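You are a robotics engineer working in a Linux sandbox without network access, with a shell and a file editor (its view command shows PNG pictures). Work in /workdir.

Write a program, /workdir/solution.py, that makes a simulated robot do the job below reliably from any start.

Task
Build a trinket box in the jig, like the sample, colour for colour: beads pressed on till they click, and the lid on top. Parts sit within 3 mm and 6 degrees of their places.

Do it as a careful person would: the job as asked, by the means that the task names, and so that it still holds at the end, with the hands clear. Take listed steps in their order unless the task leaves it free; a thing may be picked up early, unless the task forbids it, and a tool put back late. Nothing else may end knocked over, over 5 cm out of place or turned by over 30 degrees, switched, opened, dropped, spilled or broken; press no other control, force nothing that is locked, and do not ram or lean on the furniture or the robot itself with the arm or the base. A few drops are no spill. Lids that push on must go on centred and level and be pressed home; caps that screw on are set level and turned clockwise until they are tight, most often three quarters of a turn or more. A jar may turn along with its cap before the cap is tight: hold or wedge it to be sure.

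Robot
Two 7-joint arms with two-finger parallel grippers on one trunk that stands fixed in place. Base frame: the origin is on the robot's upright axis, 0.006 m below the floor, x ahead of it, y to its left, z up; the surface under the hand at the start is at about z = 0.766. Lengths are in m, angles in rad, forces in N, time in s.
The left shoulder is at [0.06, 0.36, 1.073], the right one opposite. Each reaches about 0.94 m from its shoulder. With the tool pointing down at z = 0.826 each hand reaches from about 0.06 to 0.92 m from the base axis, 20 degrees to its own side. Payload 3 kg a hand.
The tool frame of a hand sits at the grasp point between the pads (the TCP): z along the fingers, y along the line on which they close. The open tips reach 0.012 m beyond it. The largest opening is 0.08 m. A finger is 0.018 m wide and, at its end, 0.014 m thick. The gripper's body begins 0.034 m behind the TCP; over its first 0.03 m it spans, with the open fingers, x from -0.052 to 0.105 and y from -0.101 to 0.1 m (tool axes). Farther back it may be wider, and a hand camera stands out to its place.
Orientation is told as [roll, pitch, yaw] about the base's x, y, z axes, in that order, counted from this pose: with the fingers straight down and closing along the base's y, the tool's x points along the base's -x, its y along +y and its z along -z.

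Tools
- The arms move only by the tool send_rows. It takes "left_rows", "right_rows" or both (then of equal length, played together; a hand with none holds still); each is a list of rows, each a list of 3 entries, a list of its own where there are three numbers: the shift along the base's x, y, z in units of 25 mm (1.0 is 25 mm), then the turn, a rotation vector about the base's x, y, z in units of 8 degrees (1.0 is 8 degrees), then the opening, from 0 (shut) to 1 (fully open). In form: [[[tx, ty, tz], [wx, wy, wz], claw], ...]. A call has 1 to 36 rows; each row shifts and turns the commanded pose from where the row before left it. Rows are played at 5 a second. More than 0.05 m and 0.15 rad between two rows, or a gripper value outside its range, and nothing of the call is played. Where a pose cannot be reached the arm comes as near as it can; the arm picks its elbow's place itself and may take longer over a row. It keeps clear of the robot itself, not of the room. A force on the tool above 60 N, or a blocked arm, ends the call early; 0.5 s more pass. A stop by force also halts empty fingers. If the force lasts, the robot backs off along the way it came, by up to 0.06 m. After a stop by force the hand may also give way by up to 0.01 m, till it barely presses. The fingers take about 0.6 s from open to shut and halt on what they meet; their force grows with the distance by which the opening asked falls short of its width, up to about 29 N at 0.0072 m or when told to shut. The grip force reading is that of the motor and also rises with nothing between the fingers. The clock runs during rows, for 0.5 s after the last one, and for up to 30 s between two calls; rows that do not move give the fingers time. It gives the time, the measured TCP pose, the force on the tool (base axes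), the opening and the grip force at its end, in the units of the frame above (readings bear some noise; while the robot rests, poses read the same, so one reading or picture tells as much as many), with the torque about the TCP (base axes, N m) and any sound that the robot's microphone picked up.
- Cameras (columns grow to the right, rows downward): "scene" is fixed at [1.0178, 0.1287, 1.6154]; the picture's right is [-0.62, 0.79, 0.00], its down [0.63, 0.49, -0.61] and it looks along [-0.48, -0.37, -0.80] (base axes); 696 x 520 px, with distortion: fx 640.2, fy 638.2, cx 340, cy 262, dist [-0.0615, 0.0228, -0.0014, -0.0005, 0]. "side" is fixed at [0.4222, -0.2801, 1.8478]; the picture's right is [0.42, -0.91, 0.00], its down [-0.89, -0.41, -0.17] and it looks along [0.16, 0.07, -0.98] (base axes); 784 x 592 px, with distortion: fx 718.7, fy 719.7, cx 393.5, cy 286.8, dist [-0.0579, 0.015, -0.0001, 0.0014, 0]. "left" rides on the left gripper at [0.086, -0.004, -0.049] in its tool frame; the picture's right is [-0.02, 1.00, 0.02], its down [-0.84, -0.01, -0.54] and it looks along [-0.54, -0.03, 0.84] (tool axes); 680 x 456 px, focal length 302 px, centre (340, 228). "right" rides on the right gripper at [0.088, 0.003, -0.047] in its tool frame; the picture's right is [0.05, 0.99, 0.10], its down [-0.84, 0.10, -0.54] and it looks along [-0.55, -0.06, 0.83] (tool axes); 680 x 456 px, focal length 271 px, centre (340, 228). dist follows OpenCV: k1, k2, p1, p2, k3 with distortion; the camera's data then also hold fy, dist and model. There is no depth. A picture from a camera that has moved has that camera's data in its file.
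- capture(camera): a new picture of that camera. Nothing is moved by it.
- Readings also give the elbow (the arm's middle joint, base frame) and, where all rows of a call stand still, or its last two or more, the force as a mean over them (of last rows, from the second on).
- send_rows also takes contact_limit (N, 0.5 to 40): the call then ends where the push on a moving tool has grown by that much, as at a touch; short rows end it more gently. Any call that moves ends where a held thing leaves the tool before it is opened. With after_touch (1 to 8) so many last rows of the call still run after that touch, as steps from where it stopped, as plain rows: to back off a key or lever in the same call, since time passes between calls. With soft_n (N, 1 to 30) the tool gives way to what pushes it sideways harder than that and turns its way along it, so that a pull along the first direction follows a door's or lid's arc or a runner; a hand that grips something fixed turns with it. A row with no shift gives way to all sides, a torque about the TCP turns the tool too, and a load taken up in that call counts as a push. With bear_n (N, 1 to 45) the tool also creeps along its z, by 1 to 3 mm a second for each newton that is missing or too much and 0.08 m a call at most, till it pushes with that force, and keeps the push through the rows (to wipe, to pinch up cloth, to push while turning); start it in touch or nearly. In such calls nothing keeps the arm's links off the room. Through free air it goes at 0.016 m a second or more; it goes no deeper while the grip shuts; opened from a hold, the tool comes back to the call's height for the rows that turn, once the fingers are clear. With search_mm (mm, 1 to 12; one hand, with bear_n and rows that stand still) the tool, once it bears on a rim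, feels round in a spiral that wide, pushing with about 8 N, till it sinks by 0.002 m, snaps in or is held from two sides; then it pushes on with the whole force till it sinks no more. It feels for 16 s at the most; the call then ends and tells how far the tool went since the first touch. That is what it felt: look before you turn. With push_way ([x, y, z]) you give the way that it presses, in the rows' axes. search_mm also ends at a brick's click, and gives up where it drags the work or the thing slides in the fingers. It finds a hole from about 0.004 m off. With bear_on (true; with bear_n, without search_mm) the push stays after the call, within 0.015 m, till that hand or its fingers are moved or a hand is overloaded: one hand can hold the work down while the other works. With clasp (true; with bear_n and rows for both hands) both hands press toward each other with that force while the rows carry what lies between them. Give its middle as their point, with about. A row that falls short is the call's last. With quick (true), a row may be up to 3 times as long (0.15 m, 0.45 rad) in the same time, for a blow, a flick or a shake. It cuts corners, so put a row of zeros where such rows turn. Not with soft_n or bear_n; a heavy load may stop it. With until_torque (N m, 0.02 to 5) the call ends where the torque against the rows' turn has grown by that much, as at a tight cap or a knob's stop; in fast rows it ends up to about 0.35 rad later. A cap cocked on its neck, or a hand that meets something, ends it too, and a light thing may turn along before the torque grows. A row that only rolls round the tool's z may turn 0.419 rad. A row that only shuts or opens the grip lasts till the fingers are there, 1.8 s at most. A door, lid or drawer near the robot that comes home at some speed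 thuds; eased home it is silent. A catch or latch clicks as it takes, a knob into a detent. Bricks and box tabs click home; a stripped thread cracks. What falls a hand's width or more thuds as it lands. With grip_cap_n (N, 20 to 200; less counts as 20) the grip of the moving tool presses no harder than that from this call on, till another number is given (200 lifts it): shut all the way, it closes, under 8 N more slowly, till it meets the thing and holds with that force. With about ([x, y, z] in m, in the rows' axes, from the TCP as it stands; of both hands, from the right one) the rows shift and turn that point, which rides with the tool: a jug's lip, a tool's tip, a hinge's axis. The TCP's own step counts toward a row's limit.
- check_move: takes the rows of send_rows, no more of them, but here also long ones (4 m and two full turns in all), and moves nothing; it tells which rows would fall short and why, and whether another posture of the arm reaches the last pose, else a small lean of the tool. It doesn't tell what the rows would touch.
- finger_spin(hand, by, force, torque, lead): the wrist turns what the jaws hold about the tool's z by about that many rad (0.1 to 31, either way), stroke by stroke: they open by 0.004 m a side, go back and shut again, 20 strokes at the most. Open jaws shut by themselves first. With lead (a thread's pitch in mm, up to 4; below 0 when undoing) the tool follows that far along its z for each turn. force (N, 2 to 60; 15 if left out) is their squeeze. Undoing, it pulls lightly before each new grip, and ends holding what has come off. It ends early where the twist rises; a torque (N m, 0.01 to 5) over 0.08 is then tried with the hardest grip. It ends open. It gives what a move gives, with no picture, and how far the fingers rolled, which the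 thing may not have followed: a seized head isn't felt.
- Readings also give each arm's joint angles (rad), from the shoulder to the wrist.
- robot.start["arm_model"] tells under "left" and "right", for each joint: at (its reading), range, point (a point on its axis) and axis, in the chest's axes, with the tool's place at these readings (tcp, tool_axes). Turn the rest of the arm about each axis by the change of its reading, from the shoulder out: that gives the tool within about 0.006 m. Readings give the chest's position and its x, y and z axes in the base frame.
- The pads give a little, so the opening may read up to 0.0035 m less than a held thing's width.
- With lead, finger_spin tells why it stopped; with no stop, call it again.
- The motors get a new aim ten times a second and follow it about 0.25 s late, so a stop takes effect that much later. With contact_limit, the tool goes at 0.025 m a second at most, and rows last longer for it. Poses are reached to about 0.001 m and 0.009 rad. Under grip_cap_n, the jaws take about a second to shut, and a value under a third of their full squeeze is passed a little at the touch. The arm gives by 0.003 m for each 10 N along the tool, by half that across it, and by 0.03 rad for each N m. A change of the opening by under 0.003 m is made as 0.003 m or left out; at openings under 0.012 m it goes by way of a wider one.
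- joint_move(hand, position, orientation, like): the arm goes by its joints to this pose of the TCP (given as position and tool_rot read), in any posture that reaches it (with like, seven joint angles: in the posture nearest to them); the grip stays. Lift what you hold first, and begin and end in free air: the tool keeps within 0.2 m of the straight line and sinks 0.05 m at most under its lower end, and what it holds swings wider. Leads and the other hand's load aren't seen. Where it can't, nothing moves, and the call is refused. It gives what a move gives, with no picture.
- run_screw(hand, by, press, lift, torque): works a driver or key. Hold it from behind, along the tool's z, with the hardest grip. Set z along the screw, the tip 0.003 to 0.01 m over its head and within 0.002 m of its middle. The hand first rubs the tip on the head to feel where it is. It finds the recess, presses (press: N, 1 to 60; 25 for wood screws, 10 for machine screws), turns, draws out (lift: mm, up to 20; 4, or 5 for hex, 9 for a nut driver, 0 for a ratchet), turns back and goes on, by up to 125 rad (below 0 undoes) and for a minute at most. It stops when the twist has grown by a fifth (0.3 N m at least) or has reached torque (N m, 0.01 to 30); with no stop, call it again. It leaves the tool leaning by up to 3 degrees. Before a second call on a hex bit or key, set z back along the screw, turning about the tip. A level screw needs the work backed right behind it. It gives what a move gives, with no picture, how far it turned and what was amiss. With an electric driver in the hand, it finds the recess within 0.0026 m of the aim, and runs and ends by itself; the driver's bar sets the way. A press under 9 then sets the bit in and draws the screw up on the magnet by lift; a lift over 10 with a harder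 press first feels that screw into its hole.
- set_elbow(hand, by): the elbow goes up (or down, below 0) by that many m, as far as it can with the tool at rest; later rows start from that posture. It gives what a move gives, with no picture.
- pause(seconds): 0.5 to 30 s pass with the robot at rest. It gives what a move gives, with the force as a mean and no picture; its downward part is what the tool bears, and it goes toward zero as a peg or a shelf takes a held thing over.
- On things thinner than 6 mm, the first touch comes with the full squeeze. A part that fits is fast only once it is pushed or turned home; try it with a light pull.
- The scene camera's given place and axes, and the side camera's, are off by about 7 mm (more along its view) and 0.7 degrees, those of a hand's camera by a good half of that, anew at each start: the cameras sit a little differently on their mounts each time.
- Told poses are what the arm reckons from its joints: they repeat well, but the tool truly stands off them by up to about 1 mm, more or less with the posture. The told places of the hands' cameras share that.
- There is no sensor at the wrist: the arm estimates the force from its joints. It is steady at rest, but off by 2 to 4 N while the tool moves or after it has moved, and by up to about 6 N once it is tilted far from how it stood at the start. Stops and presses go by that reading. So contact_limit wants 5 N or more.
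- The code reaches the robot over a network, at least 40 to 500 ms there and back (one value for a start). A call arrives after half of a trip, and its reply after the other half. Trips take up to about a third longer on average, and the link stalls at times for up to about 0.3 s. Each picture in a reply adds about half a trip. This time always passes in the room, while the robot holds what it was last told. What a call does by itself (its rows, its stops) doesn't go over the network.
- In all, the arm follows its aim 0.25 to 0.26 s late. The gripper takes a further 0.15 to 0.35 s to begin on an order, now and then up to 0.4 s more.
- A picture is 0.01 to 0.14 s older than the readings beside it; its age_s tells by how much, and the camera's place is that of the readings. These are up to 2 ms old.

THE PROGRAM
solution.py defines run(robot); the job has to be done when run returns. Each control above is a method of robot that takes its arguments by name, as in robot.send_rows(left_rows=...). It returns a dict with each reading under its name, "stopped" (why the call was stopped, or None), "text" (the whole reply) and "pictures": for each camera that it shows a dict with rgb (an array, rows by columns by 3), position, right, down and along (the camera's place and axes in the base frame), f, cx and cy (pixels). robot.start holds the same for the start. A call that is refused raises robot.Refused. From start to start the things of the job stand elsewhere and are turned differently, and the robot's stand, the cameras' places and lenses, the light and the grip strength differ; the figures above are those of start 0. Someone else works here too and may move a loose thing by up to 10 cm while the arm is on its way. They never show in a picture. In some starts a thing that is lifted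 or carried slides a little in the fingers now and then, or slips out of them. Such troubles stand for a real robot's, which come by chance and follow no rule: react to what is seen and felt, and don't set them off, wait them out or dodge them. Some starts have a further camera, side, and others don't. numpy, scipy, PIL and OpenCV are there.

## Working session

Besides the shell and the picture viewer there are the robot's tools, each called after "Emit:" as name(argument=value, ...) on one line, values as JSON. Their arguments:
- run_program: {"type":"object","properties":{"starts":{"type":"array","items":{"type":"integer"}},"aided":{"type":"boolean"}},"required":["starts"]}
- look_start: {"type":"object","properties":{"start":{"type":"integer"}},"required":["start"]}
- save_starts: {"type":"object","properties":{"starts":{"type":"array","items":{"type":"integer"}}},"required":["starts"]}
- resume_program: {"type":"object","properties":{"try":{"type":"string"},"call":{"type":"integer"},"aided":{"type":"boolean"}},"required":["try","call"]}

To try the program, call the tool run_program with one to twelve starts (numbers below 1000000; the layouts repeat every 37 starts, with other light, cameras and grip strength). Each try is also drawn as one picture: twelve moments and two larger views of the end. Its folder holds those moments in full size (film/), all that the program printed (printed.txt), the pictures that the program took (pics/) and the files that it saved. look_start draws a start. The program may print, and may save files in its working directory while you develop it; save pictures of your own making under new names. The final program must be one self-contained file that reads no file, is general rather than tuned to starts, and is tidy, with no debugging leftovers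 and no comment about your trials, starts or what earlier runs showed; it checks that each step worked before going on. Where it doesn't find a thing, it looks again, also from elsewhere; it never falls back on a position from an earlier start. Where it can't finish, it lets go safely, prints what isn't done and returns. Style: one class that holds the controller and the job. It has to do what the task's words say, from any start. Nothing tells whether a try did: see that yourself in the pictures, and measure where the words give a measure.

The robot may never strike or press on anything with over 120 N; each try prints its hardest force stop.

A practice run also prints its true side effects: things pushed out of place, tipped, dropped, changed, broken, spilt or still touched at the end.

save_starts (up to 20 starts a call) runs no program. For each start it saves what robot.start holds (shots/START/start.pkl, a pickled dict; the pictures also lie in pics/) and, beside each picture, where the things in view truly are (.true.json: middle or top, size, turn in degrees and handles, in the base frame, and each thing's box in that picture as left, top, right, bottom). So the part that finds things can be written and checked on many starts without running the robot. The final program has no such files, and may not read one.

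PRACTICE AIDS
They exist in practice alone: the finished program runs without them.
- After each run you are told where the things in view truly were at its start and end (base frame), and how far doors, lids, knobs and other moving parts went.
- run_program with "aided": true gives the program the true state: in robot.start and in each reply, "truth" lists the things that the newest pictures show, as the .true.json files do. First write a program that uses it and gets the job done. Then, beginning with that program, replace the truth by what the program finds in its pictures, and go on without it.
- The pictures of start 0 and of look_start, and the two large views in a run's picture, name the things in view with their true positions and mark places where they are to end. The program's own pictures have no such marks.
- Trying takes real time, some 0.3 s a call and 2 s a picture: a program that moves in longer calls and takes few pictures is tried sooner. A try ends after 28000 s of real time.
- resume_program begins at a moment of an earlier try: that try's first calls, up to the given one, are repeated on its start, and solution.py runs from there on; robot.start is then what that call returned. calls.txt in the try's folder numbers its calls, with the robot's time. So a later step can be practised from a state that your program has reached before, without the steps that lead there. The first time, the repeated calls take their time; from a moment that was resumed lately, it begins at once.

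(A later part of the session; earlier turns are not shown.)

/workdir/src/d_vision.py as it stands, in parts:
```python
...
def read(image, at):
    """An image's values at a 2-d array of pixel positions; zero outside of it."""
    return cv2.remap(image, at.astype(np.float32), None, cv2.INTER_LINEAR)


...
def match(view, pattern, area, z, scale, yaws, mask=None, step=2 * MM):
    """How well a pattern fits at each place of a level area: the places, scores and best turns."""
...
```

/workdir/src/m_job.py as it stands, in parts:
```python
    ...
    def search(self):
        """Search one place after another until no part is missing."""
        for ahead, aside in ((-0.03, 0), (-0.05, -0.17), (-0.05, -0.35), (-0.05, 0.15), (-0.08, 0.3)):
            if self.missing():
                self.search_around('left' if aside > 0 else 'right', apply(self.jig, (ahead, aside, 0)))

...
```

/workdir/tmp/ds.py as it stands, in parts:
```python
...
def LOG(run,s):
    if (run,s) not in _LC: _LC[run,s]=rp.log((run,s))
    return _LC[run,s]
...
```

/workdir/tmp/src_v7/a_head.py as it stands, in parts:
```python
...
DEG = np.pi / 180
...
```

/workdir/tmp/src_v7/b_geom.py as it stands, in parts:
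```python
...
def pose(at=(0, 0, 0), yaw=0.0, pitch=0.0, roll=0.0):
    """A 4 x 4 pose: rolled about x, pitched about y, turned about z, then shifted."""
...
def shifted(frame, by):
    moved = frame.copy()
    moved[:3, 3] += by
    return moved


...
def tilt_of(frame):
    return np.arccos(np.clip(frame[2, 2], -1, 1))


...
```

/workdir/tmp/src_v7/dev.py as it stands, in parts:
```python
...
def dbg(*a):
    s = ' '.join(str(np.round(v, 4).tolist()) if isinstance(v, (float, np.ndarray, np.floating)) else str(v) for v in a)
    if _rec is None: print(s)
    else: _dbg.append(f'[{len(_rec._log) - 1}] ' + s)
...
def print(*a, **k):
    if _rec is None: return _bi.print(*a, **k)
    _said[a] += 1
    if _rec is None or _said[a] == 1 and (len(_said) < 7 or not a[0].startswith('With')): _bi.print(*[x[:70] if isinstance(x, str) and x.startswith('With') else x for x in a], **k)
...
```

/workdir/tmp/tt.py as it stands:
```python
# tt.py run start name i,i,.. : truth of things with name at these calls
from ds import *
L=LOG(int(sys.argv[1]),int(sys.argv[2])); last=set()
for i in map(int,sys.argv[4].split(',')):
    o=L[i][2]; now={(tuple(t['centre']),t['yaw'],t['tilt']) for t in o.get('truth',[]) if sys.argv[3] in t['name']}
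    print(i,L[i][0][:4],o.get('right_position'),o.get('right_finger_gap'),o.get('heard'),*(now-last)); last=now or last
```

```bash
cd /workdir && cat src/f_ctrl.py
```

```text
# ---------------------------------------------------------------- the controller and the job

def loose_part(kind, colour, at, upright=True, astray=False):
    """A part that is still to be fitted. One that is astray does not lie flat on the table."""
    return Record(kind=kind, colour=colour, pose=at, upright=upright, astray=astray)


def shape_of(part):
    return part.kind if part.upright else {'bar': 'edgewise bar', 'bead': 'lying bead'}[part.kind]


def alike(a, b):
    return (a.kind, a.colour) == (b.kind, b.colour)


def name_of(part):
    return f'{part.colour} {part.kind}' if part.colour else part.kind


class Mishap(Exception):
    """Something went otherwise than planned."""


class DeadEnd(Mishap):
    """No way is seen to go on."""


MISHAPS = (Mishap, ValueError, cv2.error)   # a picture that cannot be worked out counts as one too


class BoxBuilder:
    def __init__(self, robot):
        self.robot = robot
        self.state = robot.start
        self.claw = {hand: 1.0 for hand in SIDE}
        self.aim = {hand: self.tool(hand) for hand in SIDE}
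        self.working = 'right'
        self.held = None
        self.clicked = False
        self.had_mishap = False
        self.told_mount = {hand: inv(self.tool(hand)) @ view_of(robot.start['pictures'][hand]).frame for hand in SIDE}
        self.mount = dict(self.told_mount)
        self.table = ROUGH_TABLE
        self.scale = 0.97 * MM      # metres to a millimetre of the drawings
        self.jig = None
        self.jig_for = {}           # the jig's pose as each arm reckons it
        self.floor = None
        self.sample = None
        self.loose = []
        self.steps = []
        self.built = []
        self.clutter = np.zeros((0, 3))
        self.blocked = []           # poses at which the tool met something unforeseen

    # ------------------------------------------------------------ moving

    def tool(self, hand):
        roll, pitch, yaw = self.state[hand + '_tool_rot']
        return pose(self.state[hand + '_position'], yaw, pitch, roll) @ pose(pitch=np.pi)

    def gap(self, hand):
        return self.state[hand + '_finger_gap']

    def command(self, control, **arguments):
        """Call one of the robot's controls and take its readings; a refusal counts as a stop."""
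        try:
            self.state = control(**arguments)
        except self.robot.Refused as refusal:
            self.state = dict(self.state, stopped=str(refusal))
        self.clicked |= any(sound in str(self.state.get('heard')) for sound in ('snap', 'click'))

    def follow(self, hand, poses, rest=0, **options):
        """Send the tool through poses, one a row, and let it rest for some rows. True if nothing stopped it."""
        poses = [self.aim[hand]] + poses
        poses += poses[-1:] * rest
        rows = [[((b[:3, 3] - a[:3, 3]) / ROW_SHIFT).tolist(), (turn_between(a, b) / ROW_TURN).tolist(),
                 self.claw[hand]]
                for a, b in zip(poses, poses[1:])]
        for first in range(0, len(rows), MAX_ROWS):
            self.command(self.robot.send_rows, **{hand + '_rows': rows[first:first + MAX_ROWS]}, **options)
            if self.state['stopped']:
                self.aim[hand] = self.tool(hand)
                return False
        self.aim[hand] = poses[-1]
        return True

    def mend_aim(self, hand):
        """A free tool at rest stands where it was told to, but for the arm's finest step: learn that place from it."""
        aim, tool = self.aim[hand], self.tool(hand)
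        shift, turn = tool[:3, 3] - aim[:3, 3], turn_between(aim, tool)
        share = 0.3 if norm(shift) < 1.2 * MM and norm(turn) < 0.6 * DEG else 1.0
        if share == 1: dbg('aim off', (shift * 1000).round(1), (turn / DEG).round(1))
        self.aim[hand] = shifted(aim, share * shift)
        self.aim[hand][:3, :3] = Rotation.from_rotvec(share * turn).as_matrix() @ aim[:3, :3]

    def go(self, hand, path, rest):
        """Follow a path through free air."""
        if not self.follow(hand, path, rest):
            raise Mishap(f'the {hand} arm was stopped: {self.state["stopped"]}')
        if rest > 1:
            self.mend_aim(hand)

    def move(self, hand, to, stride=0.02, rest=2):
        self.go(hand, glide(hand, self.aim[hand], to, stride), rest)

    def lower(self, hand, to, stride=5 * MM, force=TOUCH):
        """Go down to a pose, slowly and only until a touch; gives the height that was left."""
        way = self.aim[hand][:3, 3] - to[:3, 3]
        free = self.follow(hand, glide(hand, self.aim[hand], to, stride), 1, contact_limit=force)
        left = self.tool(hand)[2, 3] - to[2, 3]
        if not free:
            self.aim[hand] = shifted(to, way * np.clip(left / max(way[2], MM), 0, 1))
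        return left

    def overhead(self, hand, tool):
        return within_reach(hand, raised(tool, max(0, self.table + TRAVEL_HEIGHT - tool[2, 3])))

    def rise(self, hand, height=TRAVEL_HEIGHT):
        """Go straight up to a height over the table, unless the tool is there already."""
        by = self.table + height - self.aim[hand][2, 3]
        if by > 5 * MM:
            path = glide(hand, self.aim[hand], raised(self.aim[hand], by), 0.016)
            self.go(hand, [within_reach(hand, tool, 0) for tool in path], 2)

    def change_to(self, hand):
        """Park the other hand, and place the jig by this arm's reckoning."""
        if self.working not in (None, hand):
            self.park(self.working)
        self.working = hand
        if hand in self.jig_for:
            self.floor = self.jig_for[hand] @ inv(self.jig) @ self.floor
            self.jig, self.table = self.jig_for[hand], self.jig_for[hand][2, 3]

    def travel(self, hand, to):
        """Go up, across above everything, and down to a pose."""
        self.change_to(hand)
        self.rise(hand)
        above = self.overhead(hand, to)
        path = [within_reach(hand, tool) for tool in glide(hand, self.aim[hand], above, 0.036)]
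        self.go(hand, path + (glide(hand, above, to, 0.02) if norm(above - to) > 0 else []), 2)

    def winding(self, hand):
        """How far the upper arm is rolled out of its usual posture."""
        return abs(self.state[hand + '_joint angles'][2])

    def park(self, hand):
        """Bring an arm back to its side of the robot and to its usual posture."""
        place = tool_pose((0.38, 0.42 * SIDE[hand], self.table + 0.27), 0)
        self.travel(hand, place)
        if self.winding(hand) > 0.4:
            self.command(self.robot.joint_move, hand=hand, position=place[:3, 3].tolist(), orientation=[0, 0, 0],
                         like=REST_POSTURE)
            dbg('unwound', self.state['stopped'], self.state[hand + '_joint angles'])
            self.aim[hand] = self.tool(hand)
        self.working = None

    def set_gap(self, hand, gap):
        self.claw[hand] = gap / FULL_GAP
        self.follow(hand, [], 3)

    # ------------------------------------------------------------ looking

    def sized(self, frame):
        """What takes a drawing's millimetres to a thing at this pose."""
        return frame @ np.diag([self.scale] * 3 + [1])

    def in_metres(self, frame):
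        return shifted(frame, frame[:3, 3] * (self.scale - 1))

    def seat_of(self, step):
        return self.floor @ self.in_metres(step.seat)

    def entry_height(self, step):
        """How far over its seat a part first meets the dowels, or the lid the beads."""
        return ((WALL_TOP + BEAD_HEIGHT if step.kind == 'lid' else DOWEL_TOP) - step.seat[2, 3]) * self.scale

    def developed(self, camera, picture):
        """A picture with its camera's calibrated pose, what the hand hides of it, and its colours."""
        view = view_of(picture)
        if camera in SIDE:
            view.tool = view.frame @ inv(self.told_mount[camera])
            view.frame = view.tool @ self.mount[camera]
            blocks = finger_blocks(self.gap(camera)) + HAND_BLOCKS[:1]
            view.in_front = [(inv(self.mount[camera]) @ middle, half + MM) for middle, half in blocks]
            view.clear = blanked(view, [(view.tool @ middle, half) for middle, half in blocks], 2 * MM)
        if self.jig is None:
            grid = level_grid(WORK_AREA, self.table, 4 * MM)
        else:
            grid = apply(self.jig, level_grid(PAPER, 0, 3 * MM))
        sort_colours(view, paper_colour(view, grid))
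        return view

    def look(self, camera):
        return self.developed(camera, self.robot.capture(camera=camera)['pictures'][camera])

    def look_at(self, hand, point, tool, height=TRAVEL_HEIGHT):
        """With the tool turned as given, take a picture that has a point well clear of the open fingers."""
        self.claw[hand] = 1.0
        if self.winding(hand) > 1.2:
            self.park(hand)
        tool = raised(tool, self.table + height - tool[2, 3])
        camera = tool @ self.mount[hand]
        ray = camera[:3, :3] @ (0, -0.2, 1)
        hit = camera[:3, 3] + ray * (point[2] - camera[2, 3]) / ray[2]
        self.travel(hand, within_reach(hand, shifted(tool, point - hit)))
        return self.look(hand)

    # ------------------------------------------------------------ the jig and the cameras

    def jig_candidates(self, views):
        """Places that look like the jig in these pictures, the likeliest first."""
        votes = 0
        for view in views:
            grid, score, _ = match(view, JIG_PATTERN, WORK_AREA, self.table, self.scale,
                                   np.arange(-45, 45, 10) * DEG, step=5 * MM)
            votes = votes + cv2.dilate(np.maximum(score, 0), np.ones((7, 7))) ** 3
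        votes = cv2.GaussianBlur(votes, (0, 0), 2)
        return [at for _, at in peaks((grid, votes, votes * 0), 0.03, (0.1, 0.1), 3)]

    def jig_in(self, view, near):
        """The floor's pose by one picture, and the share of its edges that bear it out."""
        guesses = []
        for z in self.table + np.arange(-0.032, 0.025, 0.006):
            guesses += peaks(match(view, JIG_PATTERN, around(near, 0.15), z, self.scale, np.arange(-45, 45, 3) * DEG),
                             0.3, (0.1, 0.1), 1)
        results = [(None, 0.0)]
        drawing = assembled([(DRAWINGS['floor'], pose()), (DRAWINGS['jig'], pose())])
        for (_, guess), turn in product(sorted(guesses, key=lambda found: -found[0])[:3], (0, np.pi / 2)):
            def at(x):
                return guess @ pose(x[:3], turn + x[3])
            x, share = fit([(view, drawing, lambda x: inv(view.frame) @ self.sized(at(x)))],
                           [2 * MM, 2 * MM, 4 * MM, 1.5 * DEG], spacing=3)
            results.append((at(x), share))
        return max(results, key=lambda result: result[1])
```

```bash
cd /workdir/tmp; cat show.py ds.py | cut -c1-220; ls ../runs/029_start159/film ../runs/029_start159/pics | tail -42 | tr '\n' ' '; ls ../runs/029_start161/pics | tail -12 | tr '\n' ' '; grep -nE "^\[(17[1-9]|18)" ../runs/029_start161/dbg.txt | cut -c1-150
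```

```text
# show.py cols scale run:start:i,i,i ...
from ds import *
ims=[]; sc=float(sys.argv[2])
for a in sys.argv[3:]:
    r,s,I=a.split(':')
    for i in map(int,I.split(',')):
        L=LOG(int(r),int(s))
        while L[i][0]!='capture': i+=1
        im=cv2.resize(cv2.imread(list(L[i][2]['pictures'].values())[0]['file']),(int(680*sc),int(456*sc)),interpolation=cv2.INTER_AREA); cv2.putText(im,f'{s}:{i}',(5,18),0,0.6,(0,0,255),2); ims.append(im)
sheet(ims,int(sys.argv[1]))
import sys,time,pickle; sys.path.insert(0,'/workdir'); sys.path.insert(0,'/workdir/tmp')
import tr, rp; import solution as S; from solution import *
cv2.setNumThreads(1)
np.set_printoptions(precision=2,suppress=True,linewidth=200)
ALL=(0,1,3,4,6,8,10,11,12,13,17,19)
def ds(s):
    r=rp.Replay((6,s)); b=BoxBuilder(r); cal=pickle.load(open(f'/workdir/tmp/cal{s}.pkl','rb'))
    for h in SIDE: b.mount[h]=cal[h][0]
    _,b.jig,b.scale=cal['right']; b.floor=b.jig; b.table=b.jig[2,3]
    caps=[(k['camera'],rp.full(o)['pictures'][k['camera']]) for n,k,o in r.L if n=='capture']
    V=[b.developed(c,p) for c,p in caps]
    return b,V
import copy,os
_LC={}
def LOG(run,s):
    if (run,s) not in _LC: _LC[run,s]=rp.log((run,s))
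    return _LC[run,s]
def at(run,s,i):
    "builder and view as at capture number i"
    L=LOG(run,s); b=BoxBuilder(Record(start=rp.full(L[0][2]))); d=copy.deepcopy(L[i][2]['snap']); d['loose']=[loose_part(p['kind'],p['colour'],p['pose'],p['upright'],p.get('astray',False)) for p in d['loose']]
    vars(b).update(d); c=L[i][1]['camera']; return b,b.developed(c,rp.full(L[i][2])['pictures'][c])
def caps(run,s): return [i for i,l in enumerate(LOG(run,s)) if 'snap' in l[2]]
def overlay(v,items,size=None,centre=None,z=3):
    "items: (drawing, drawing->world)"
    im=cv2.resize(np.clip(v.rgb[:,:,::-1],0,255).astype(np.uint8),None,fx=z,fy=z,interpolation=cv2.INTER_CUBIC); A=[]
    for (d,T),col in zip(items,[(255,0,0),(0,0,255),(0,255,255)]*9):
        P,_=visible_edges(v,d,inv(v.frame)@T,1.5); uv=project(v,apply(T,P)); A.append(uv)
        for u in uv: cv2.circle(im,tuple(((u+0.5)*z-0.5).round().astype(int).tolist()),1,col,-1)
    if size:
        c=(np.vstack(A).mean(0) if centre is None else np.array(centre))*z; im=cv2.getRectSubPix(im,(int(size[0]*z),int(size[1]*z)),tuple(map(float,c)))
    return im
def sheet(ims,cols):
    ims=list(ims)
    while len(ims)%cols: ims.append(ims[0]*0)
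    cv2.imwrite('/workdir/tmp/m.png',np.vstack([np.hstack(ims[i:i+cols]) for i in range(0,len(ims),cols)]))
def quiet(): S.dbg=lambda *a:None
159_right.json 159_right.png 164_right.json 164_right.png 168_right.json 168_right.png 171_right.json 171_right.png 175_right.json 175_right.png 179_right.json 179_right.png 181_right.json 181_right.png 184_right.json 184_right.png 189_right.json 189_right.png 192_right.json 192_right.png 195_right.json 195_right.png 199_right.json 199_right.png 202_right.json 202_right.png 207_right.json 207_right.png 210_right.json 210_right.png 215_right.json 215_right.png 217_right.json 217_right.png 219_right.json 219_right.png 222_right.json 222_right.png 226_right.json 226_right.png 230_right.json 230_right.png 201_right.json 201_right.png 203_right.json 203_right.png 207_right.json 207_right.png 216_right.json 216_right.png 218_right.json 218_right.png 221_right.json 221_right.png 76:[171] plan 3 plain bar drag right False 21.0 [0.8772, -0.0405] True False False
77:[176] stroke [0.6, 0.7, 4.1] [-0.6, -0.8, 5.6]
78:[177] stroke [-0.2, 0.2, 0.2] [1.6, 0.1, 0.2]
79:[178] stroke [0.4, -0.3, 0.9] [1.7, -0.6, -0.4]
80:[181] aim off [1.9, -0.5, 0.7] [-0.0, -0.2, 0.2]
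81:[184] MISHAP no plain bar can be taken
82:[187] MISHAP no plain bar can be taken
83:[189] unwound None [-0.087, -0.686, -0.096, 2.786, -0.07, 1.04, -0.124]
```

View /workdir/runs/029_start159/film.png

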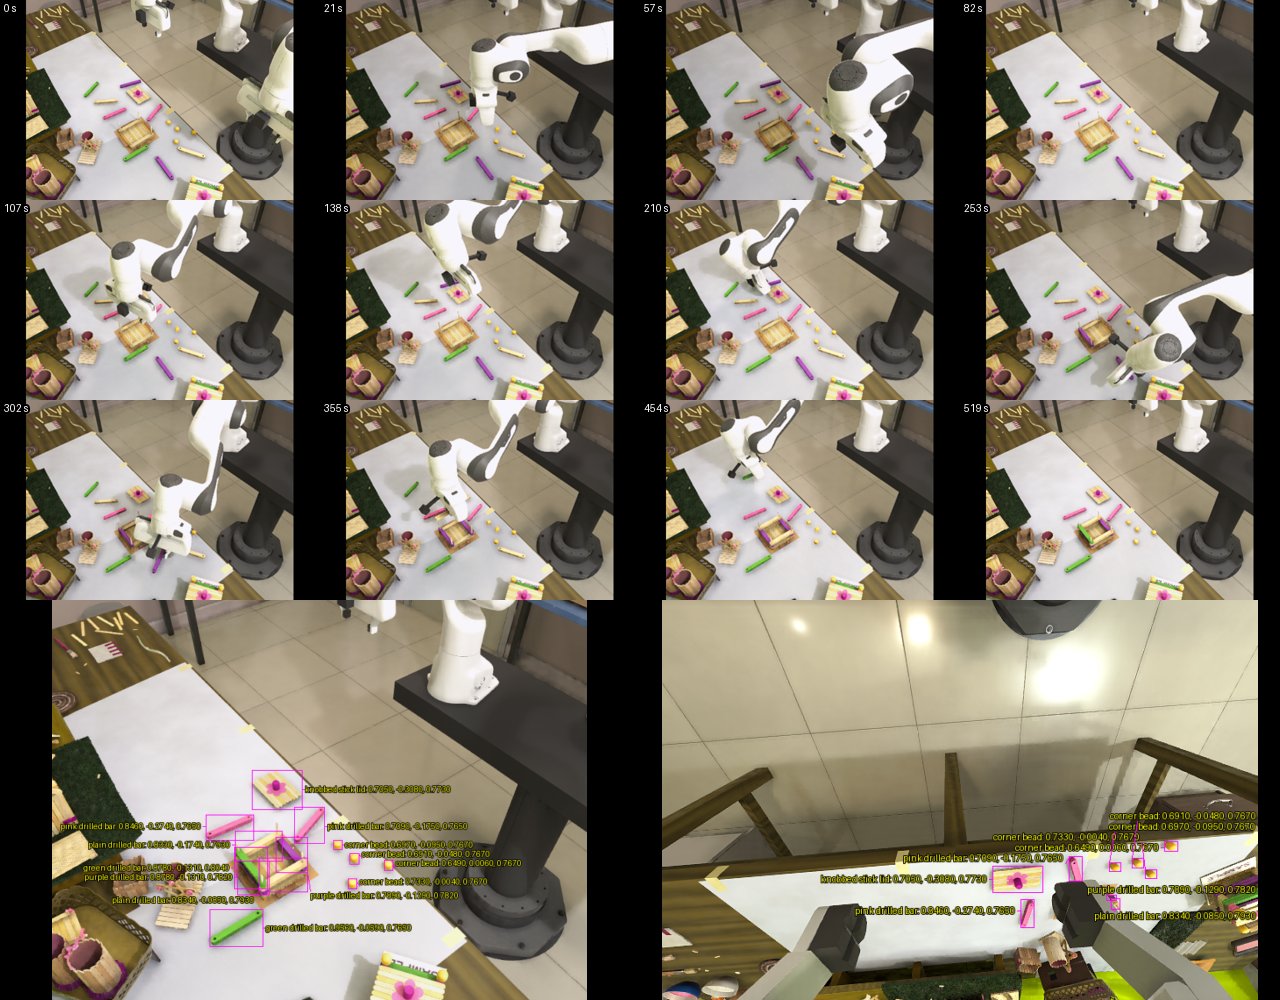

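```bash
cd /workdir/tmp; python3 tt.py 29 159 green 45,46,47,48,49,50,51,52 | cut -c1-200; python3 tt.py 29 161 plain 128,129,130,131,132,133,171,173,174,175,176,177,178,179,180,181,182,184 | cut -c1-200; python3 show.py 2 0.8 29:159:49,192 29:161:171,183
```

```text
45 send [0.7694, -0.4508, 0.9894] 0.08 None ((0.881, -0.056, 0.765), 178.0, 0) ((0.859, -0.473, 0.765), -152.0, 0) ((1.142, -0.485, 0.833), -91.0, 0)
46 capt None None None
47 send [0.8611, -0.0569, 0.8759] 0.0 None
48 send [0.8613, -0.0571, 0.8157] 0.0 None ((0.956, -0.059, 0.765), 179.0, 0)
49 capt None None None
50 send [0.8613, -0.0571, 0.8159] 0.0 None
51 send [0.8617, -0.0569, 0.8951] 0.0 None
52 send [0.8008, -0.0693, 0.959] 0.0798 None
128 send [0.7943, -0.0535, 0.9041] 0.0796 None ((0.814, -0.017, 0.775), 86.0, 0) ((0.81, 0.097, 0.775), -1.0, 0)
129 capt None None None
130 send [0.8138, -0.0257, 0.8764] 0.0272 None
131 send [0.8135, -0.0252, 0.8164] 0.0272 None ((0.877, -0.041, 0.775), 86.0, 0)
132 capt None None None
133 send [0.8135, -0.0252, 0.8164] 0.0272 None
171 capt None None None ((0.821, -0.214, 0.804), -2.0, 0)
173 send [0.8764, -0.0392, 0.8267] 0.0 None
174 capt None None None
175 send [0.8768, -0.0394, 0.7961] 0.0 None
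176 send [0.8774, -0.0387, 0.796] 0.0 None
177 send [0.8377, -0.03, 0.7921] 0.0 None ((0.883, -0.041, 0.775), 86.0, 0)
178 send [0.7993, -0.0212, 0.7928] 0.0 None
179 send [0.7987, -0.0205, 0.9052] 0.0 None
180 send [0.7853, -0.0602, 0.9054] 0.08 None
181 send [0.7847, -0.0609, 0.9056] 0.08 None
182 capt None None None
184 capt None None None
```

View /workdir/tmp/m.png

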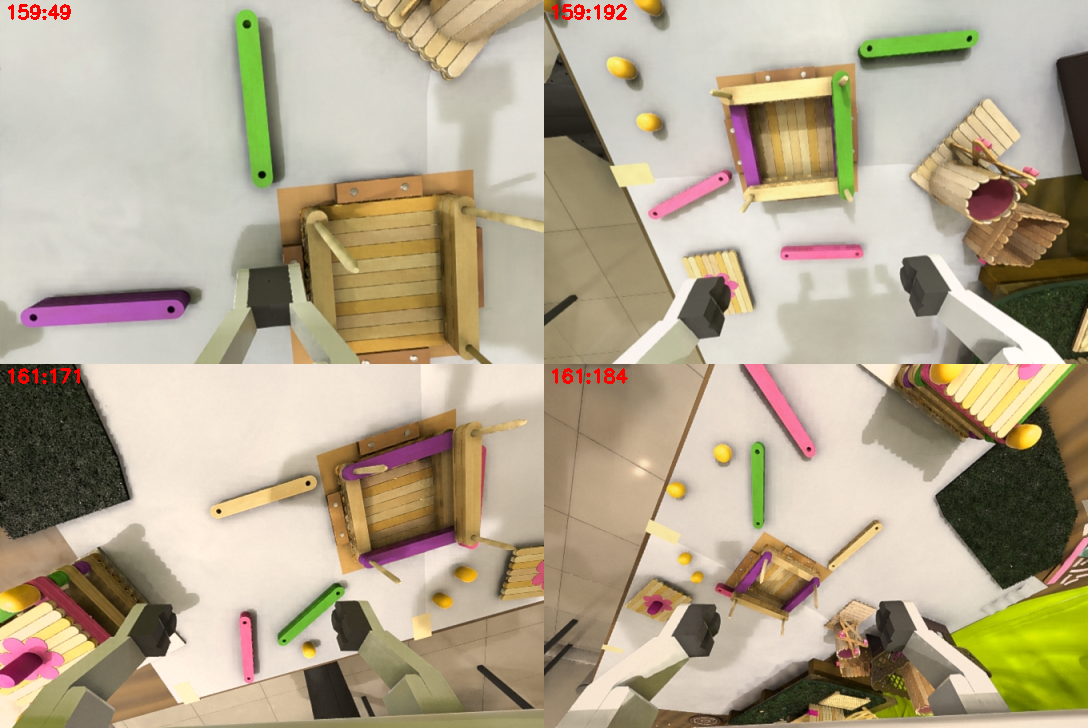

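```bash
cd /workdir/tmp; cat > t60.py <<'E'
from ds import *
import glob,re
# all drags in recent runs: planned shift, true shift
for f in sorted(glob.glob('/workdir/runs/02[0-9]_start*/dbg.txt')):
    run,s=map(int,re.findall(r'(\d+)_start(\d+)',f)[0])
    for line in open(f):
        m=re.match(r'\[(\d+)\] plan (\d+) (\w+) bar drag (\w+) False ([\d.]+) \[([-\d.]+), ([-\d.]+)\]',line)
        if not m: continue
        i=int(m[1]); col=m[3]; hand=m[4]; p=np.array([float(m[6]),float(m[7])])
        try: L=LOG(run,s)
        except Exception as e: continue
        st=[int(x) for x in re.findall(r'\[(\d+)\] stroke',open(f).read()) if i<int(x)<i+12][:3]
        if len(st)<3: continue
        def truth(j0,j1,near):
            best=None
            for j in range(j0,j1,1 if j1>j0 else -1):
                T=[t for t in L[j][2].get('truth',[]) if col in t['name'] and 'drilled' in t['name'] and norm(np.array(t['centre'][:2])-near)<0.13]
                if T: return min(T,key=lambda t:norm(np.array(t['centre'][:2])-near))
        P=[np.array(L[j][2][hand+'_position']) for j in st]
        a=truth(st[0],0,p); b=truth(st[2]+1,min(len(L),st[2]+12),p+(P[2]-P[0])[:2]/2)
        r,pi_,y=L[st[0]][2][hand+'_tool_rot']; T=pose(P[0],y,pi_,r)@pose(pitch=np.pi); sh=P[2]-P[0]
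        F=[L[j][2][hand+'_ft_force'][2] for j in [st[0]-1]+st]
        print(run,s,i,hand[0],'plan',(sh[:2]*1000).round(),'true',a and b and ((np.array(b['centre'])-a['centre'])[:2]*1000).round(),'dyaw',a and b and b['yaw']-a['yaw'],'tilt',b and b['tilt'],'lean',round(180-tilt_of(T)/DEG),'dirtool',(T[:3,:3].T@sh/norm(sh)).round(1),'bar',a and round(abs(np.cos(a['yaw']*DEG-np.arctan2(sh[1],sh[0]))),1),'Fz',F,'dz',[round((q[2]-P[0][2])*1000,1) for q in P[1:]])
    _LC=sys.modules['ds']._LC; _LC.clear()
E
python3 t60.py | cut -c1-200; python3 show.py 2 0.9 29:161:174,182
```

```text
20 37 111 l plan [-113.   10.] true [-114.   11.] dyaw 0.0 tilt 0 lean 28 dirtool [-0.3 -1.  -0.1] bar 1.0 Fz [2.3, 8.4, 9.1, 9.0] dz [np.float64(-0.1), np.float64(-0.2)]
20 42 67 l plan [78. -3.] true [68.  0.] dyaw 0.0 tilt 0 lean 28 dirtool [0.3 1.  0.1] bar 1.0 Fz [0.8, 10.4, 10.4, 12.1] dz [np.float64(0.0), np.float64(0.2)]
20 43 157 l plan [ 7. 22.] true [ 6. 22.] dyaw 0.0 tilt 0 lean 28 dirtool [-0.9 -0.2 -0.5] bar 0.5 Fz [4.6, 9.3, 13.2, 8.4] dz [np.float64(-0.1), np.float64(-0.1)]
20 46 183 l plan [-14. -20.] true [-6. -6.] dyaw 0.0 tilt 0 lean 12 dirtool [-1.   0.1 -0.2] bar 0.5 Fz [2.7, 14.0, 7.3, 7.5] dz [np.float64(-0.1), np.float64(0.7)]
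20 46 199 l plan [-20. -12.] true [-8. -4.] dyaw -1.0 tilt 0 lean 12 dirtool [-0.9 -0.3 -0.2] bar 0.8 Fz [-0.4, 4.7, 4.0, 5.1] dz [np.float64(-0.1), np.float64(-0.4)]
20 46 215 l plan [-20. -12.] true [-13.  -9.] dyaw 1.0 tilt 0 lean 12 dirtool [-0.9 -0.3 -0.2] bar 0.8 Fz [1.5, 7.8, 7.4, 6.9] dz [np.float64(-0.1), np.float64(0.1)]
20 47 119 l plan [-11.  21.] true [-10.  22.] dyaw 0.0 tilt 0 lean 12 dirtool [-0.5 -0.9 -0.1] bar 0.5 Fz [0.7, 6.0, 5.7, 4.0] dz [np.float64(-0.1), np.float64(-0.2)]
20 48 45 r plan [-4. 23.] true [-4. 24.] dyaw 1.0 tilt 0 lean 28 dirtool [-0.2 -1.  -0.1] bar 0.2 Fz [1.4, 6.4, 7.4, 7.3] dz [np.float64(-0.4), np.float64(-0.3)]
20 49 111 l plan [-77.  17.] true [-58.  12.] dyaw 0.0 tilt 0 lean 28 dirtool [-0.5 -0.8 -0.3] bar 1.0 Fz [-0.2, 4.8, 6.0, 5.2] dz [np.float64(-0.1), np.float64(0.2)]
20 50 112 l plan [-78.   3.] true [-80.   3.] dyaw 0.0 tilt 0 lean 28 dirtool [-0.5 -0.8 -0.3] bar 1.0 Fz [2.2, 7.8, 9.2, 7.6] dz [np.float64(-0.1), np.float64(0.0)]
20 50 212 r plan [-48. -12.] true [-47. -12.] dyaw 0.0 tilt 0 lean 28 dirtool [-0.3 -0.9 -0.2] bar 0.9 Fz [0.0, 2.7, 4.3, 4.1] dz [np.float64(-0.2), np.float64(-0.2)]
20 53 198 l plan [-66. -42.] true [-62. -40.] dyaw 0.0 tilt 0 lean 12 dirtool [0.8 0.5 0.2] bar 0.8 Fz [1.2, 8.6, 8.7, 7.5] dz [np.float64(0.4), np.float64(0.3)]
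20 54 128 l plan [-78.  -8.] true [-64.  -7.] dyaw -1.0 tilt 0 lean 28 dirtool [-0.3 -0.9 -0.1] bar 1.0 Fz [-0.1, 5.6, 6.3, 6.5] dz [np.float64(-0.4), np.float64(-0.4)]
21 55 68 l plan [-113.   -3.] true [-107.   -2.] dyaw -1.0 tilt 0 lean 28 dirtool [-0.3 -0.9 -0.2] bar 1.0 Fz [2.2, 7.6, 8.3, 10.1] dz [np.float64(-0.1), np.float64(-0.2)]
21 57 112 r plan [-77. -14.] true [-51. -17.] dyaw 0.0 tilt 0 lean 28 dirtool [-0.9  0.2 -0.5] bar 0.7 Fz [2.7, 7.1, 6.1, 5.7] dz [np.float64(-0.3), np.float64(-0.4)]
21 60 199 r plan [-17. -16.] true [-17. -16.] dyaw 0.0 tilt 0 lean 12 dirtool [1.  0.2 0.2] bar 0.7 Fz [1.6, 8.7, 9.0, 8.2] dz [np.float64(0.2), np.float64(0.1)]
21 74 135 l plan [-114.   10.] true [-115.   11.] dyaw 0.0 tilt 0 lean 28 dirtool [-0.3 -1.  -0.1] bar 1.0 Fz [0.9, 5.1, 6.7, 8.3] dz [np.float64(-0.3), np.float64(-0.2)]
24 79 67 l plan [-47.  18.] true [-20.   8.] dyaw 1.0 tilt 90 lean 28 dirtool [ 0.  -1.   0.1] bar 0.9 Fz [1.8, 13.9, 8.0, 5.8] dz [np.float64(-0.3), np.float64(-2.9)]
24 80 155 l plan [ 7. 23.] true [ 7. 24.] dyaw 0.0 tilt 0 lean 28 dirtool [-0.9 -0.2 -0.5] bar 0.5 Fz [3.2, 9.2, 9.6, 8.8] dz [np.float64(0.2), np.float64(-0.1)]
24 83 192 l plan [-15. -20.] true [-15. -19.] dyaw 0.0 tilt 0 lean 12 dirtool [-1.   0.1 -0.2] bar 0.5 Fz [2.1, 13.0, 6.6, 6.5] dz [np.float64(-0.2), np.float64(-0.3)]
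24 84 111 l plan [-10.  21.] true [-10.  22.] dyaw 0.0 tilt 0 lean 12 dirtool [-0.5 -0.9 -0.1] bar 0.5 Fz [0.7, 6.6, 12.3, 5.8] dz [np.float64(-0.1), np.float64(-0.4)]
24 85 45 r plan [-3. 24.] true [-3. 23.] dyaw 0.0 tilt 0 lean 28 dirtool [-0.1 -1.  -0.1] bar 0.2 Fz [0.3, 4.3, 4.6, 3.4] dz [np.float64(0.0), np.float64(0.0)]
24 85 236 r plan [-15. -19.] true [-15. -20.] dyaw 0.0 tilt 0 lean 12 dirtool [0.4 0.9 0.1] bar 0.5 Fz [0.5, 4.4, 5.8, 5.9] dz [np.float64(-0.1), np.float64(-0.4)]
24 86 111 l plan [-77.  17.] true [-75.  16.] dyaw 0.0 tilt 0 lean 12 dirtool [-0. -1. -0.] bar 1.0 Fz [2.8, 6.9, 8.5, 8.7] dz [np.float64(0.1), np.float64(0.0)]
24 87 127 l plan [-79.   1.] true [-76.   0.] dyaw 0.0 tilt 0 lean 28 dirtool [-0.5 -0.8 -0.3] bar 1.0 Fz [1.0, 6.9, 7.6, 7.6] dz [np.float64(-0.1), np.float64(-0.3)]
24 90 209 l plan [-66. -42.] true [-68. -42.] dyaw 0.0 tilt 0 lean 12 dirtool [0.8 0.5 0.2] bar 0.8 Fz [2.1, 8.6, 4.6, 7.5] dz [np.float64(-0.1), np.float64(0.1)]
25 91 174 l plan [-78.  -7.] true [-80.  -7.] dyaw 0.0 tilt 0 lean 28 dirtool [-0.3 -1.  -0.1] bar 1.0 Fz [1.0, 5.3, 4.6, 7.9] dz [np.float64(0.0), np.float64(-0.2)]
25 91 260 r plan [  6. -49.] true [  4. -33.] dyaw 0.0 tilt 0 lean 50 dirtool [-0.5  0.5 -0.6] bar 0.8 Fz [2.3, 7.5, 5.4, 4.5] dz [np.float64(-0.1), np.float64(-0.2)]
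25 91 318 r plan [-22. -12.] true [-22. -13.] dyaw 0.0 tilt 0 lean 12 dirtool [-0.4  0.9 -0.1] bar 0.5 Fz [0.8, 6.4, 7.8, 7.5] dz [np.float64(-0.3), np.float64(-0.1)]
25 92 68 l plan [-79.  -0.] true [-75.  -1.] dyaw 0.0 tilt 0 lean 28 dirtool [-0.3 -1.  -0.1] bar 1.0 Fz [3.7, 8.6, 7.7, 8.1] dz [np.float64(0.0), np.float64(-0.2)]
25 97 152 r plan [-18. -16.] true [-19. -18.] dyaw 0.0 tilt 0 lean 12 dirtool [1.  0.2 0.2] bar 0.8 Fz [4.1, 11.2, 10.1, 8.8] dz [np.float64(0.0), np.float64(0.2)]
26 122 46 r plan [-3. 24.] true [-3. 12.] dyaw 0.0 tilt 0 lean 28 dirtool [-0.1 -1.  -0.1] bar 0.2 Fz [0.1, 5.0, 3.2, 3.9] dz [np.float64(-0.2), np.float64(-0.1)]
26 122 251 r plan [-15. -19.] true [ -9. -10.] dyaw 0.0 tilt 0 lean 12 dirtool [0.4 0.9 0.1] bar 0.5 Fz [0.7, 9.0, 5.0, 5.4] dz [np.float64(-0.4), np.float64(-0.3)]
26 128 125 l plan [-115.  -13.] true [-116.  -13.] dyaw 0.0 tilt 0 lean 28 dirtool [-0.3 -0.9 -0.2] bar 1.0 Fz [0.2, 6.5, 3.8, 5.7] dz [np.float64(0.2), np.float64(0.1)]
26 128 238 r plan [-21.  13.] true [-23.  12.] dyaw 0.0 tilt 0 lean 12 dirtool [-1.   0.1 -0.2] bar 0.5 Fz [2.9, 7.2, 6.3, 7.5] dz [np.float64(-0.3), np.float64(-0.1)]
26 129 67 l plan [-78.   0.] true [-22.   0.] dyaw 0.0 tilt 0 lean 28 dirtool [-0.3 -1.  -0.1] bar 1.0 Fz [1.0, 4.6, 8.4, 5.0] dz [np.float64(-0.1), np.float64(-0.2)]
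26 129 83 l plan [-80.   1.] true [-6.  8.] dyaw 8.0 tilt 0 lean 28 dirtool [-0.3 -1.  -0.1] bar 1.0 Fz [-1.8, 4.5, 6.5, 1.4] dz [np.float64(0.0), np.float64(-5.0)]
26 131 225 l plan [-112.  -20.] true [-105.  -20.] dyaw 0.0 tilt 0 lean 28 dirtool [-0.5 -0.8 -0.3] bar 1.0 Fz [-0.3, 11.5, 5.2, 7.3] dz [np.float64(-0.1), np.float64(-0.2)]
29 153 67 l plan [-46.  16.] true [-48.  18.] dyaw 0.0 tilt 0 lean 28 dirtool [ 0. -1.  0.] bar 0.9 Fz [4.0, 12.4, 10.4, 10.8] dz [np.float64(-0.2), np.float64(-0.1)]
29 154 154 l plan [ 7. 24.] true [3. 2.] dyaw 0.0 tilt 0 lean 28 dirtool [-0.9 -0.2 -0.3] bar 0.5 Fz [3.8, 7.6, 6.3, 5.5] dz [np.float64(-0.3), np.float64(-3.2)]
29 154 169 r plan [-17.  18.] true [-6.  3.] dyaw 0.0 tilt 0 lean 12 dirtool [-0.8  0.5 -0.1] bar 0.5 Fz [-0.4, 5.9, 5.1, 5.3] dz [np.float64(0.3), np.float64(-1.4)]
29 154 185 l plan [15. 18.] true [4. 5.] dyaw 0.0 tilt 0 lean 28 dirtool [-0.7 -0.6 -0.4] bar 0.8 Fz [1.1, 6.1, 8.9, 4.6] dz [np.float64(-0.2), np.float64(-0.3)]
29 157 189 l plan [-14. -19.] true [-14. -17.] dyaw -1.0 tilt 0 lean 12 dirtool [-1.   0.1 -0.2] bar 0.5 Fz [1.4, 6.0, 5.4, 6.3] dz [np.float64(-0.2), np.float64(-0.4)]
29 158 111 l plan [-10.  21.] true [-11.  22.] dyaw 0.0 tilt 0 lean 12 dirtool [-0.5 -0.9 -0.1] bar 0.5 Fz [3.7, 10.1, 8.0, 8.0] dz [np.float64(0.1), np.float64(0.2)]
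29 160 111 l plan [-77.  17.] true [-74.  17.] dyaw 0.0 tilt 0 lean 28 dirtool [-0.5 -0.8 -0.3] bar 1.0 Fz [0.4, 4.2, 5.0, 2.8] dz [np.float64(-0.1), np.float64(0.0)]
29 161 139 l plan [-79.   1.] true [-77.   0.] dyaw 0.0 tilt 0 lean 28 dirtool [-0.5 -0.8 -0.3] bar 1.0 Fz [-0.7, 4.6, 5.7, 4.4] dz [np.float64(0.2), np.float64(0.1)]
29 161 171 r plan [-78.  17.] true [6. 0.] dyaw 0.0 tilt 0 lean 50 dirtool [-0.7  0.1 -0.7] bar 0.2 Fz [2.1, 5.6, 0.2, -0.4] dz [np.float64(-3.9), np.float64(-3.2)]
29 165 126 l plan [-114.  -11.] true [-115.  -12.] dyaw 0.0 tilt 0 lean 28 dirtool [-0.3 -1.  -0.1] bar 1.0 Fz [1.1, 6.5, 6.9, 7.4] dz [np.float64(0.0), np.float64(0.1)]
29 165 246 r plan [-21. -11.] true [-22. -12.] dyaw 0.0 tilt 0 lean 12 dirtool [-0.4  0.9 -0.1] bar 0.5 Fz [0.1, 4.7, 6.8, 6.2] dz [np.float64(-0.2), np.float64(0.0)]
```

View /workdir/tmp/m.png

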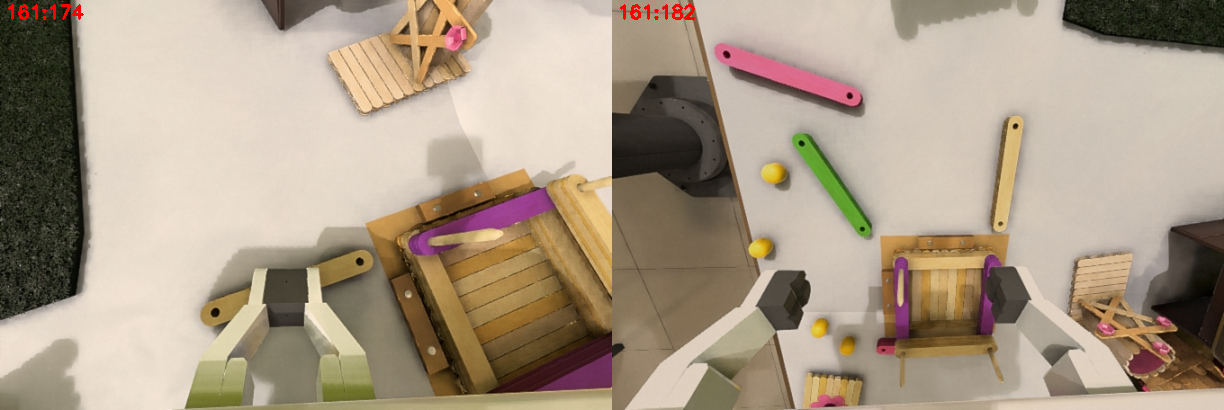

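```bash
cd /workdir/tmp; cat > t61.py <<'E'
from ds import *
import glob,re
rows=[]
for f in sorted(glob.glob('/workdir/runs/02[0-9]_start*/dbg.txt')+glob.glob('/workdir/runs/01[79]_start*/dbg.txt')):
    run,s=map(int,re.findall(r'(\d+)_start(\d+)',f)[0])
    if run in (22,23,27,28): continue
    try: L=LOG(run,s)
    except Exception: continue
    groups=[]; prev=False
    for line in open(f):
        m=re.match(r'\[(\d+)\] seated ([\d.]+) \[([-\d.]+), ([-\d.]+)',line)
        if m:
            if not prev or len(groups[-1])==3: groups.append([])
            groups[-1].append((int(m[1]),float(m[2]),round(np.hypot(float(m[3]),float(m[4])),1))); prev=True
        elif not re.search(r'floor|aim off|unwound',line): prev=False
    for g in groups:
        i=g[0][0]; sn=L[i][2].get('snap')
        if not sn: continue
        step=sn['steps'][len(sn['built'])]; seat=sn['floor']@shifted(step.seat,step.seat[:3,3]*(sn['scale']-1))
        c=seat[:3,3]+(0,0,{'bar':6,'bead':8.5,'lid':15}[step.kind]*sn['scale'])
        key={'bar':f'{step.colour} drilled','bead':'corner bead','lid':'stick lid'}[step.kind]
        d=[norm(np.array(t['centre'])-c) for j in range(i-2,min(len(L),g[-1][0]+3)) for t in L[j][2].get('truth',[]) if key in t['name']]
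        rows.append((run,s,i,len(sn['built']),step.kind,step.colour,round(min(d+[1])*1000),[x[1] for x in g],[float(x[2]) for x in g],[x[0] for x in g]))
    sys.modules['ds']._LC.clear()
pickle.dump(rows,open('seatrows.pkl','wb'))
for kind in ('bar','bead','lid'):
    T=[r for r in rows if r[4]==kind and r[6]<=5]; F=[r for r in rows if r[4]==kind and r[6]>5]
    print(kind,'true',len(T),'first share pct',np.percentile([r[7][0] for r in T],[0,1,5,25,50]))
    print('  true multi',[(r[1],r[3],r[7]) for r in T if len(r[7])>1][:40])
    print('  false',[(r[0],r[1],r[3],r[6],r[7]) for r in F][:50])
E
python3 t61.py | sed 's/, /,/g'
```

```text
bar true 717 first share pct [0.62 0.7  0.75 0.8  0.86]
  true multi [(157,4,[0.62,0.8])]
  false [(17,15,1,20,[0.44,0.53,0.49]),(17,15,3,66,[0.55,0.33,0.48]),(17,15,6,65,[0.41,0.33,0.34]),(17,2,5,91,[0.45,0.52,0.59]),(17,21,0,85,[0.41,0.44,0.43]),(21,60,3,83,[0.53,0.48,0.45]),(21,61,6,96,[0.41,0.45,0.25]),(21,61,7,82,[0.31,0.31,0.46]),(21,74,1,54,[0.37,0.41,0.49]),(24,81,0,67,[0.42,0.41,0.41]),(25,111,0,45,[0.3,0.3,0.35]),(25,112,4,1000,[0.79]),(25,91,0,24,[0.53,0.42,0.53]),(25,92,6,145,[0.5,0.35,0.42]),(26,115,0,15,[0.62,0.36,0.4]),(26,115,0,15,[0.4,0.34,0.45]),(26,150,5,1000,[0.22,0.52,0.57]),(26,151,0,7,[0.83]),(29,157,3,91,[0.31,0.29,0.66]),(29,157,7,6,[0.81]),(29,161,0,164,[0.42,0.43,0.43])]
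bead true 338 first share pct [0.44 0.54 0.61 0.71 0.8 ]
  true multi [(48,9,[0.52,0.88]),(50,11,[0.46,0.81]),(83,8,[0.54,0.76]),(87,11,[0.44,0.75]),(132,10,[0.54,0.43,0.64]),(165,9,[0.56,0.82])]
  false [(17,13,11,91,[0.95]),(17,15,11,94,[0.42,0.4,0.36]),(17,20,10,66,[0.3,0.29,0.55]),(17,20,11,81,[0.45,0.44,0.42]),(17,21,9,89,[0.4,0.31,0.44]),(17,21,11,89,[0.91]),(17,23,11,74,[0.46,0.38,0.47]),(17,23,11,75,[0.37,0.35,0.46]),(17,23,11,75,[0.36,0.33,0.45]),(17,23,11,74,[0.39,0.32,0.43]),(17,23,11,75,[0.35,0.34,0.43]),(17,23,11,74,[0.41,0.34,0.44]),(17,23,11,74,[0.39,0.32,0.4]),(17,23,11,75,[0.44,0.35,0.44]),(17,23,11,75,[0.52,0.35,0.41]),(17,23,11,75,[0.43,0.34,0.47]),(17,23,11,75,[0.43,0.35,0.43]),(17,23,11,75,[0.44,0.33,0.42]),(17,23,11,75,[0.45,0.38,0.48]),(17,23,11,75,[0.45,0.35,0.45]),(17,23,11,75,[0.46,0.32,0.43]),(17,23,11,75,[0.36,0.38,0.36]),(17,23,11,75,[0.92]),(17,9,9,90,[0.26,0.38,0.4]),(17,9,11,91,[0.43,0.43,0.4]),(17,9,11,90,[0.47,0.39,0.34]),(21,56,9,67,[0.17,0.35,0.26]),(21,56,10,73,[0.32,0.36,0.47]),(21,56,11,94,[0.9]),(21,57,10,90,[0.34,0.38,0.44]),(21,59,10,91,[0.39,0.37,0.46]),(21,60,11,88,[0.35,0.38,0.42]),(21,74,9,96,[0.43,0.33,0.23]),(21,74,10,89,[0.28,0.27,0.39]),(21,77,8,140,[0.31,0.21,0.16]),(24,84,11,89,[0.37,0.42,0.4]),(25,111,9,97,[0.37,0.4,0.43]),(25,114,9,92,[0.16,0.42,0.34]),(25,91,10,94,[0.31,0.29,0.36]),(25,92,10,74,[0.55,0.45,0.44]),(25,92,11,82,[0.25,0.38,0.41]),(25,93,9,82,[0.19,0.41,0.14]),(25,93,11,94,[0.91]),(25,95,10,89,[0.28,0.5,0.43]),(25,95,11,88,[0.95]),(25,97,10,89,[0.32,0.55,0.31]),(25,98,11,89,[0.33,0.38,0.41]),(26,131,8,64,[0.37,0.21,0.25]),(26,131,8,65,[0.24,0.23,0.12]),(26,131,8,65,[0.25,0.2,0.12])]
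lid true 88 first share pct [0.51 0.54 0.58 0.89 0.92]
  true multi [(157,12,[0.56,0.6,0.59]),(157,12,[0.59,0.59,0.58]),(157,12,[0.51,0.53,0.65]),(157,12,[0.65,0.6,0.65]),(157,12,[0.55,0.6,0.6]),(157,12,[0.62,0.61,0.63]),(157,12,[0.55,0.56,0.63]),(157,12,[0.63,0.6,0.66]),(157,12,[0.58,0.56,0.65]),(157,12,[0.64,0.59,0.67])]
  false [(17,16,12,161,[0.51,0.51,0.51]),(17,16,12,161,[0.52,0.48,0.53]),(17,16,12,162,[0.49,0.37,0.43]),(21,60,12,18,[0.39,0.39,0.36]),(21,77,12,129,[0.42,0.49,0.46])]
```

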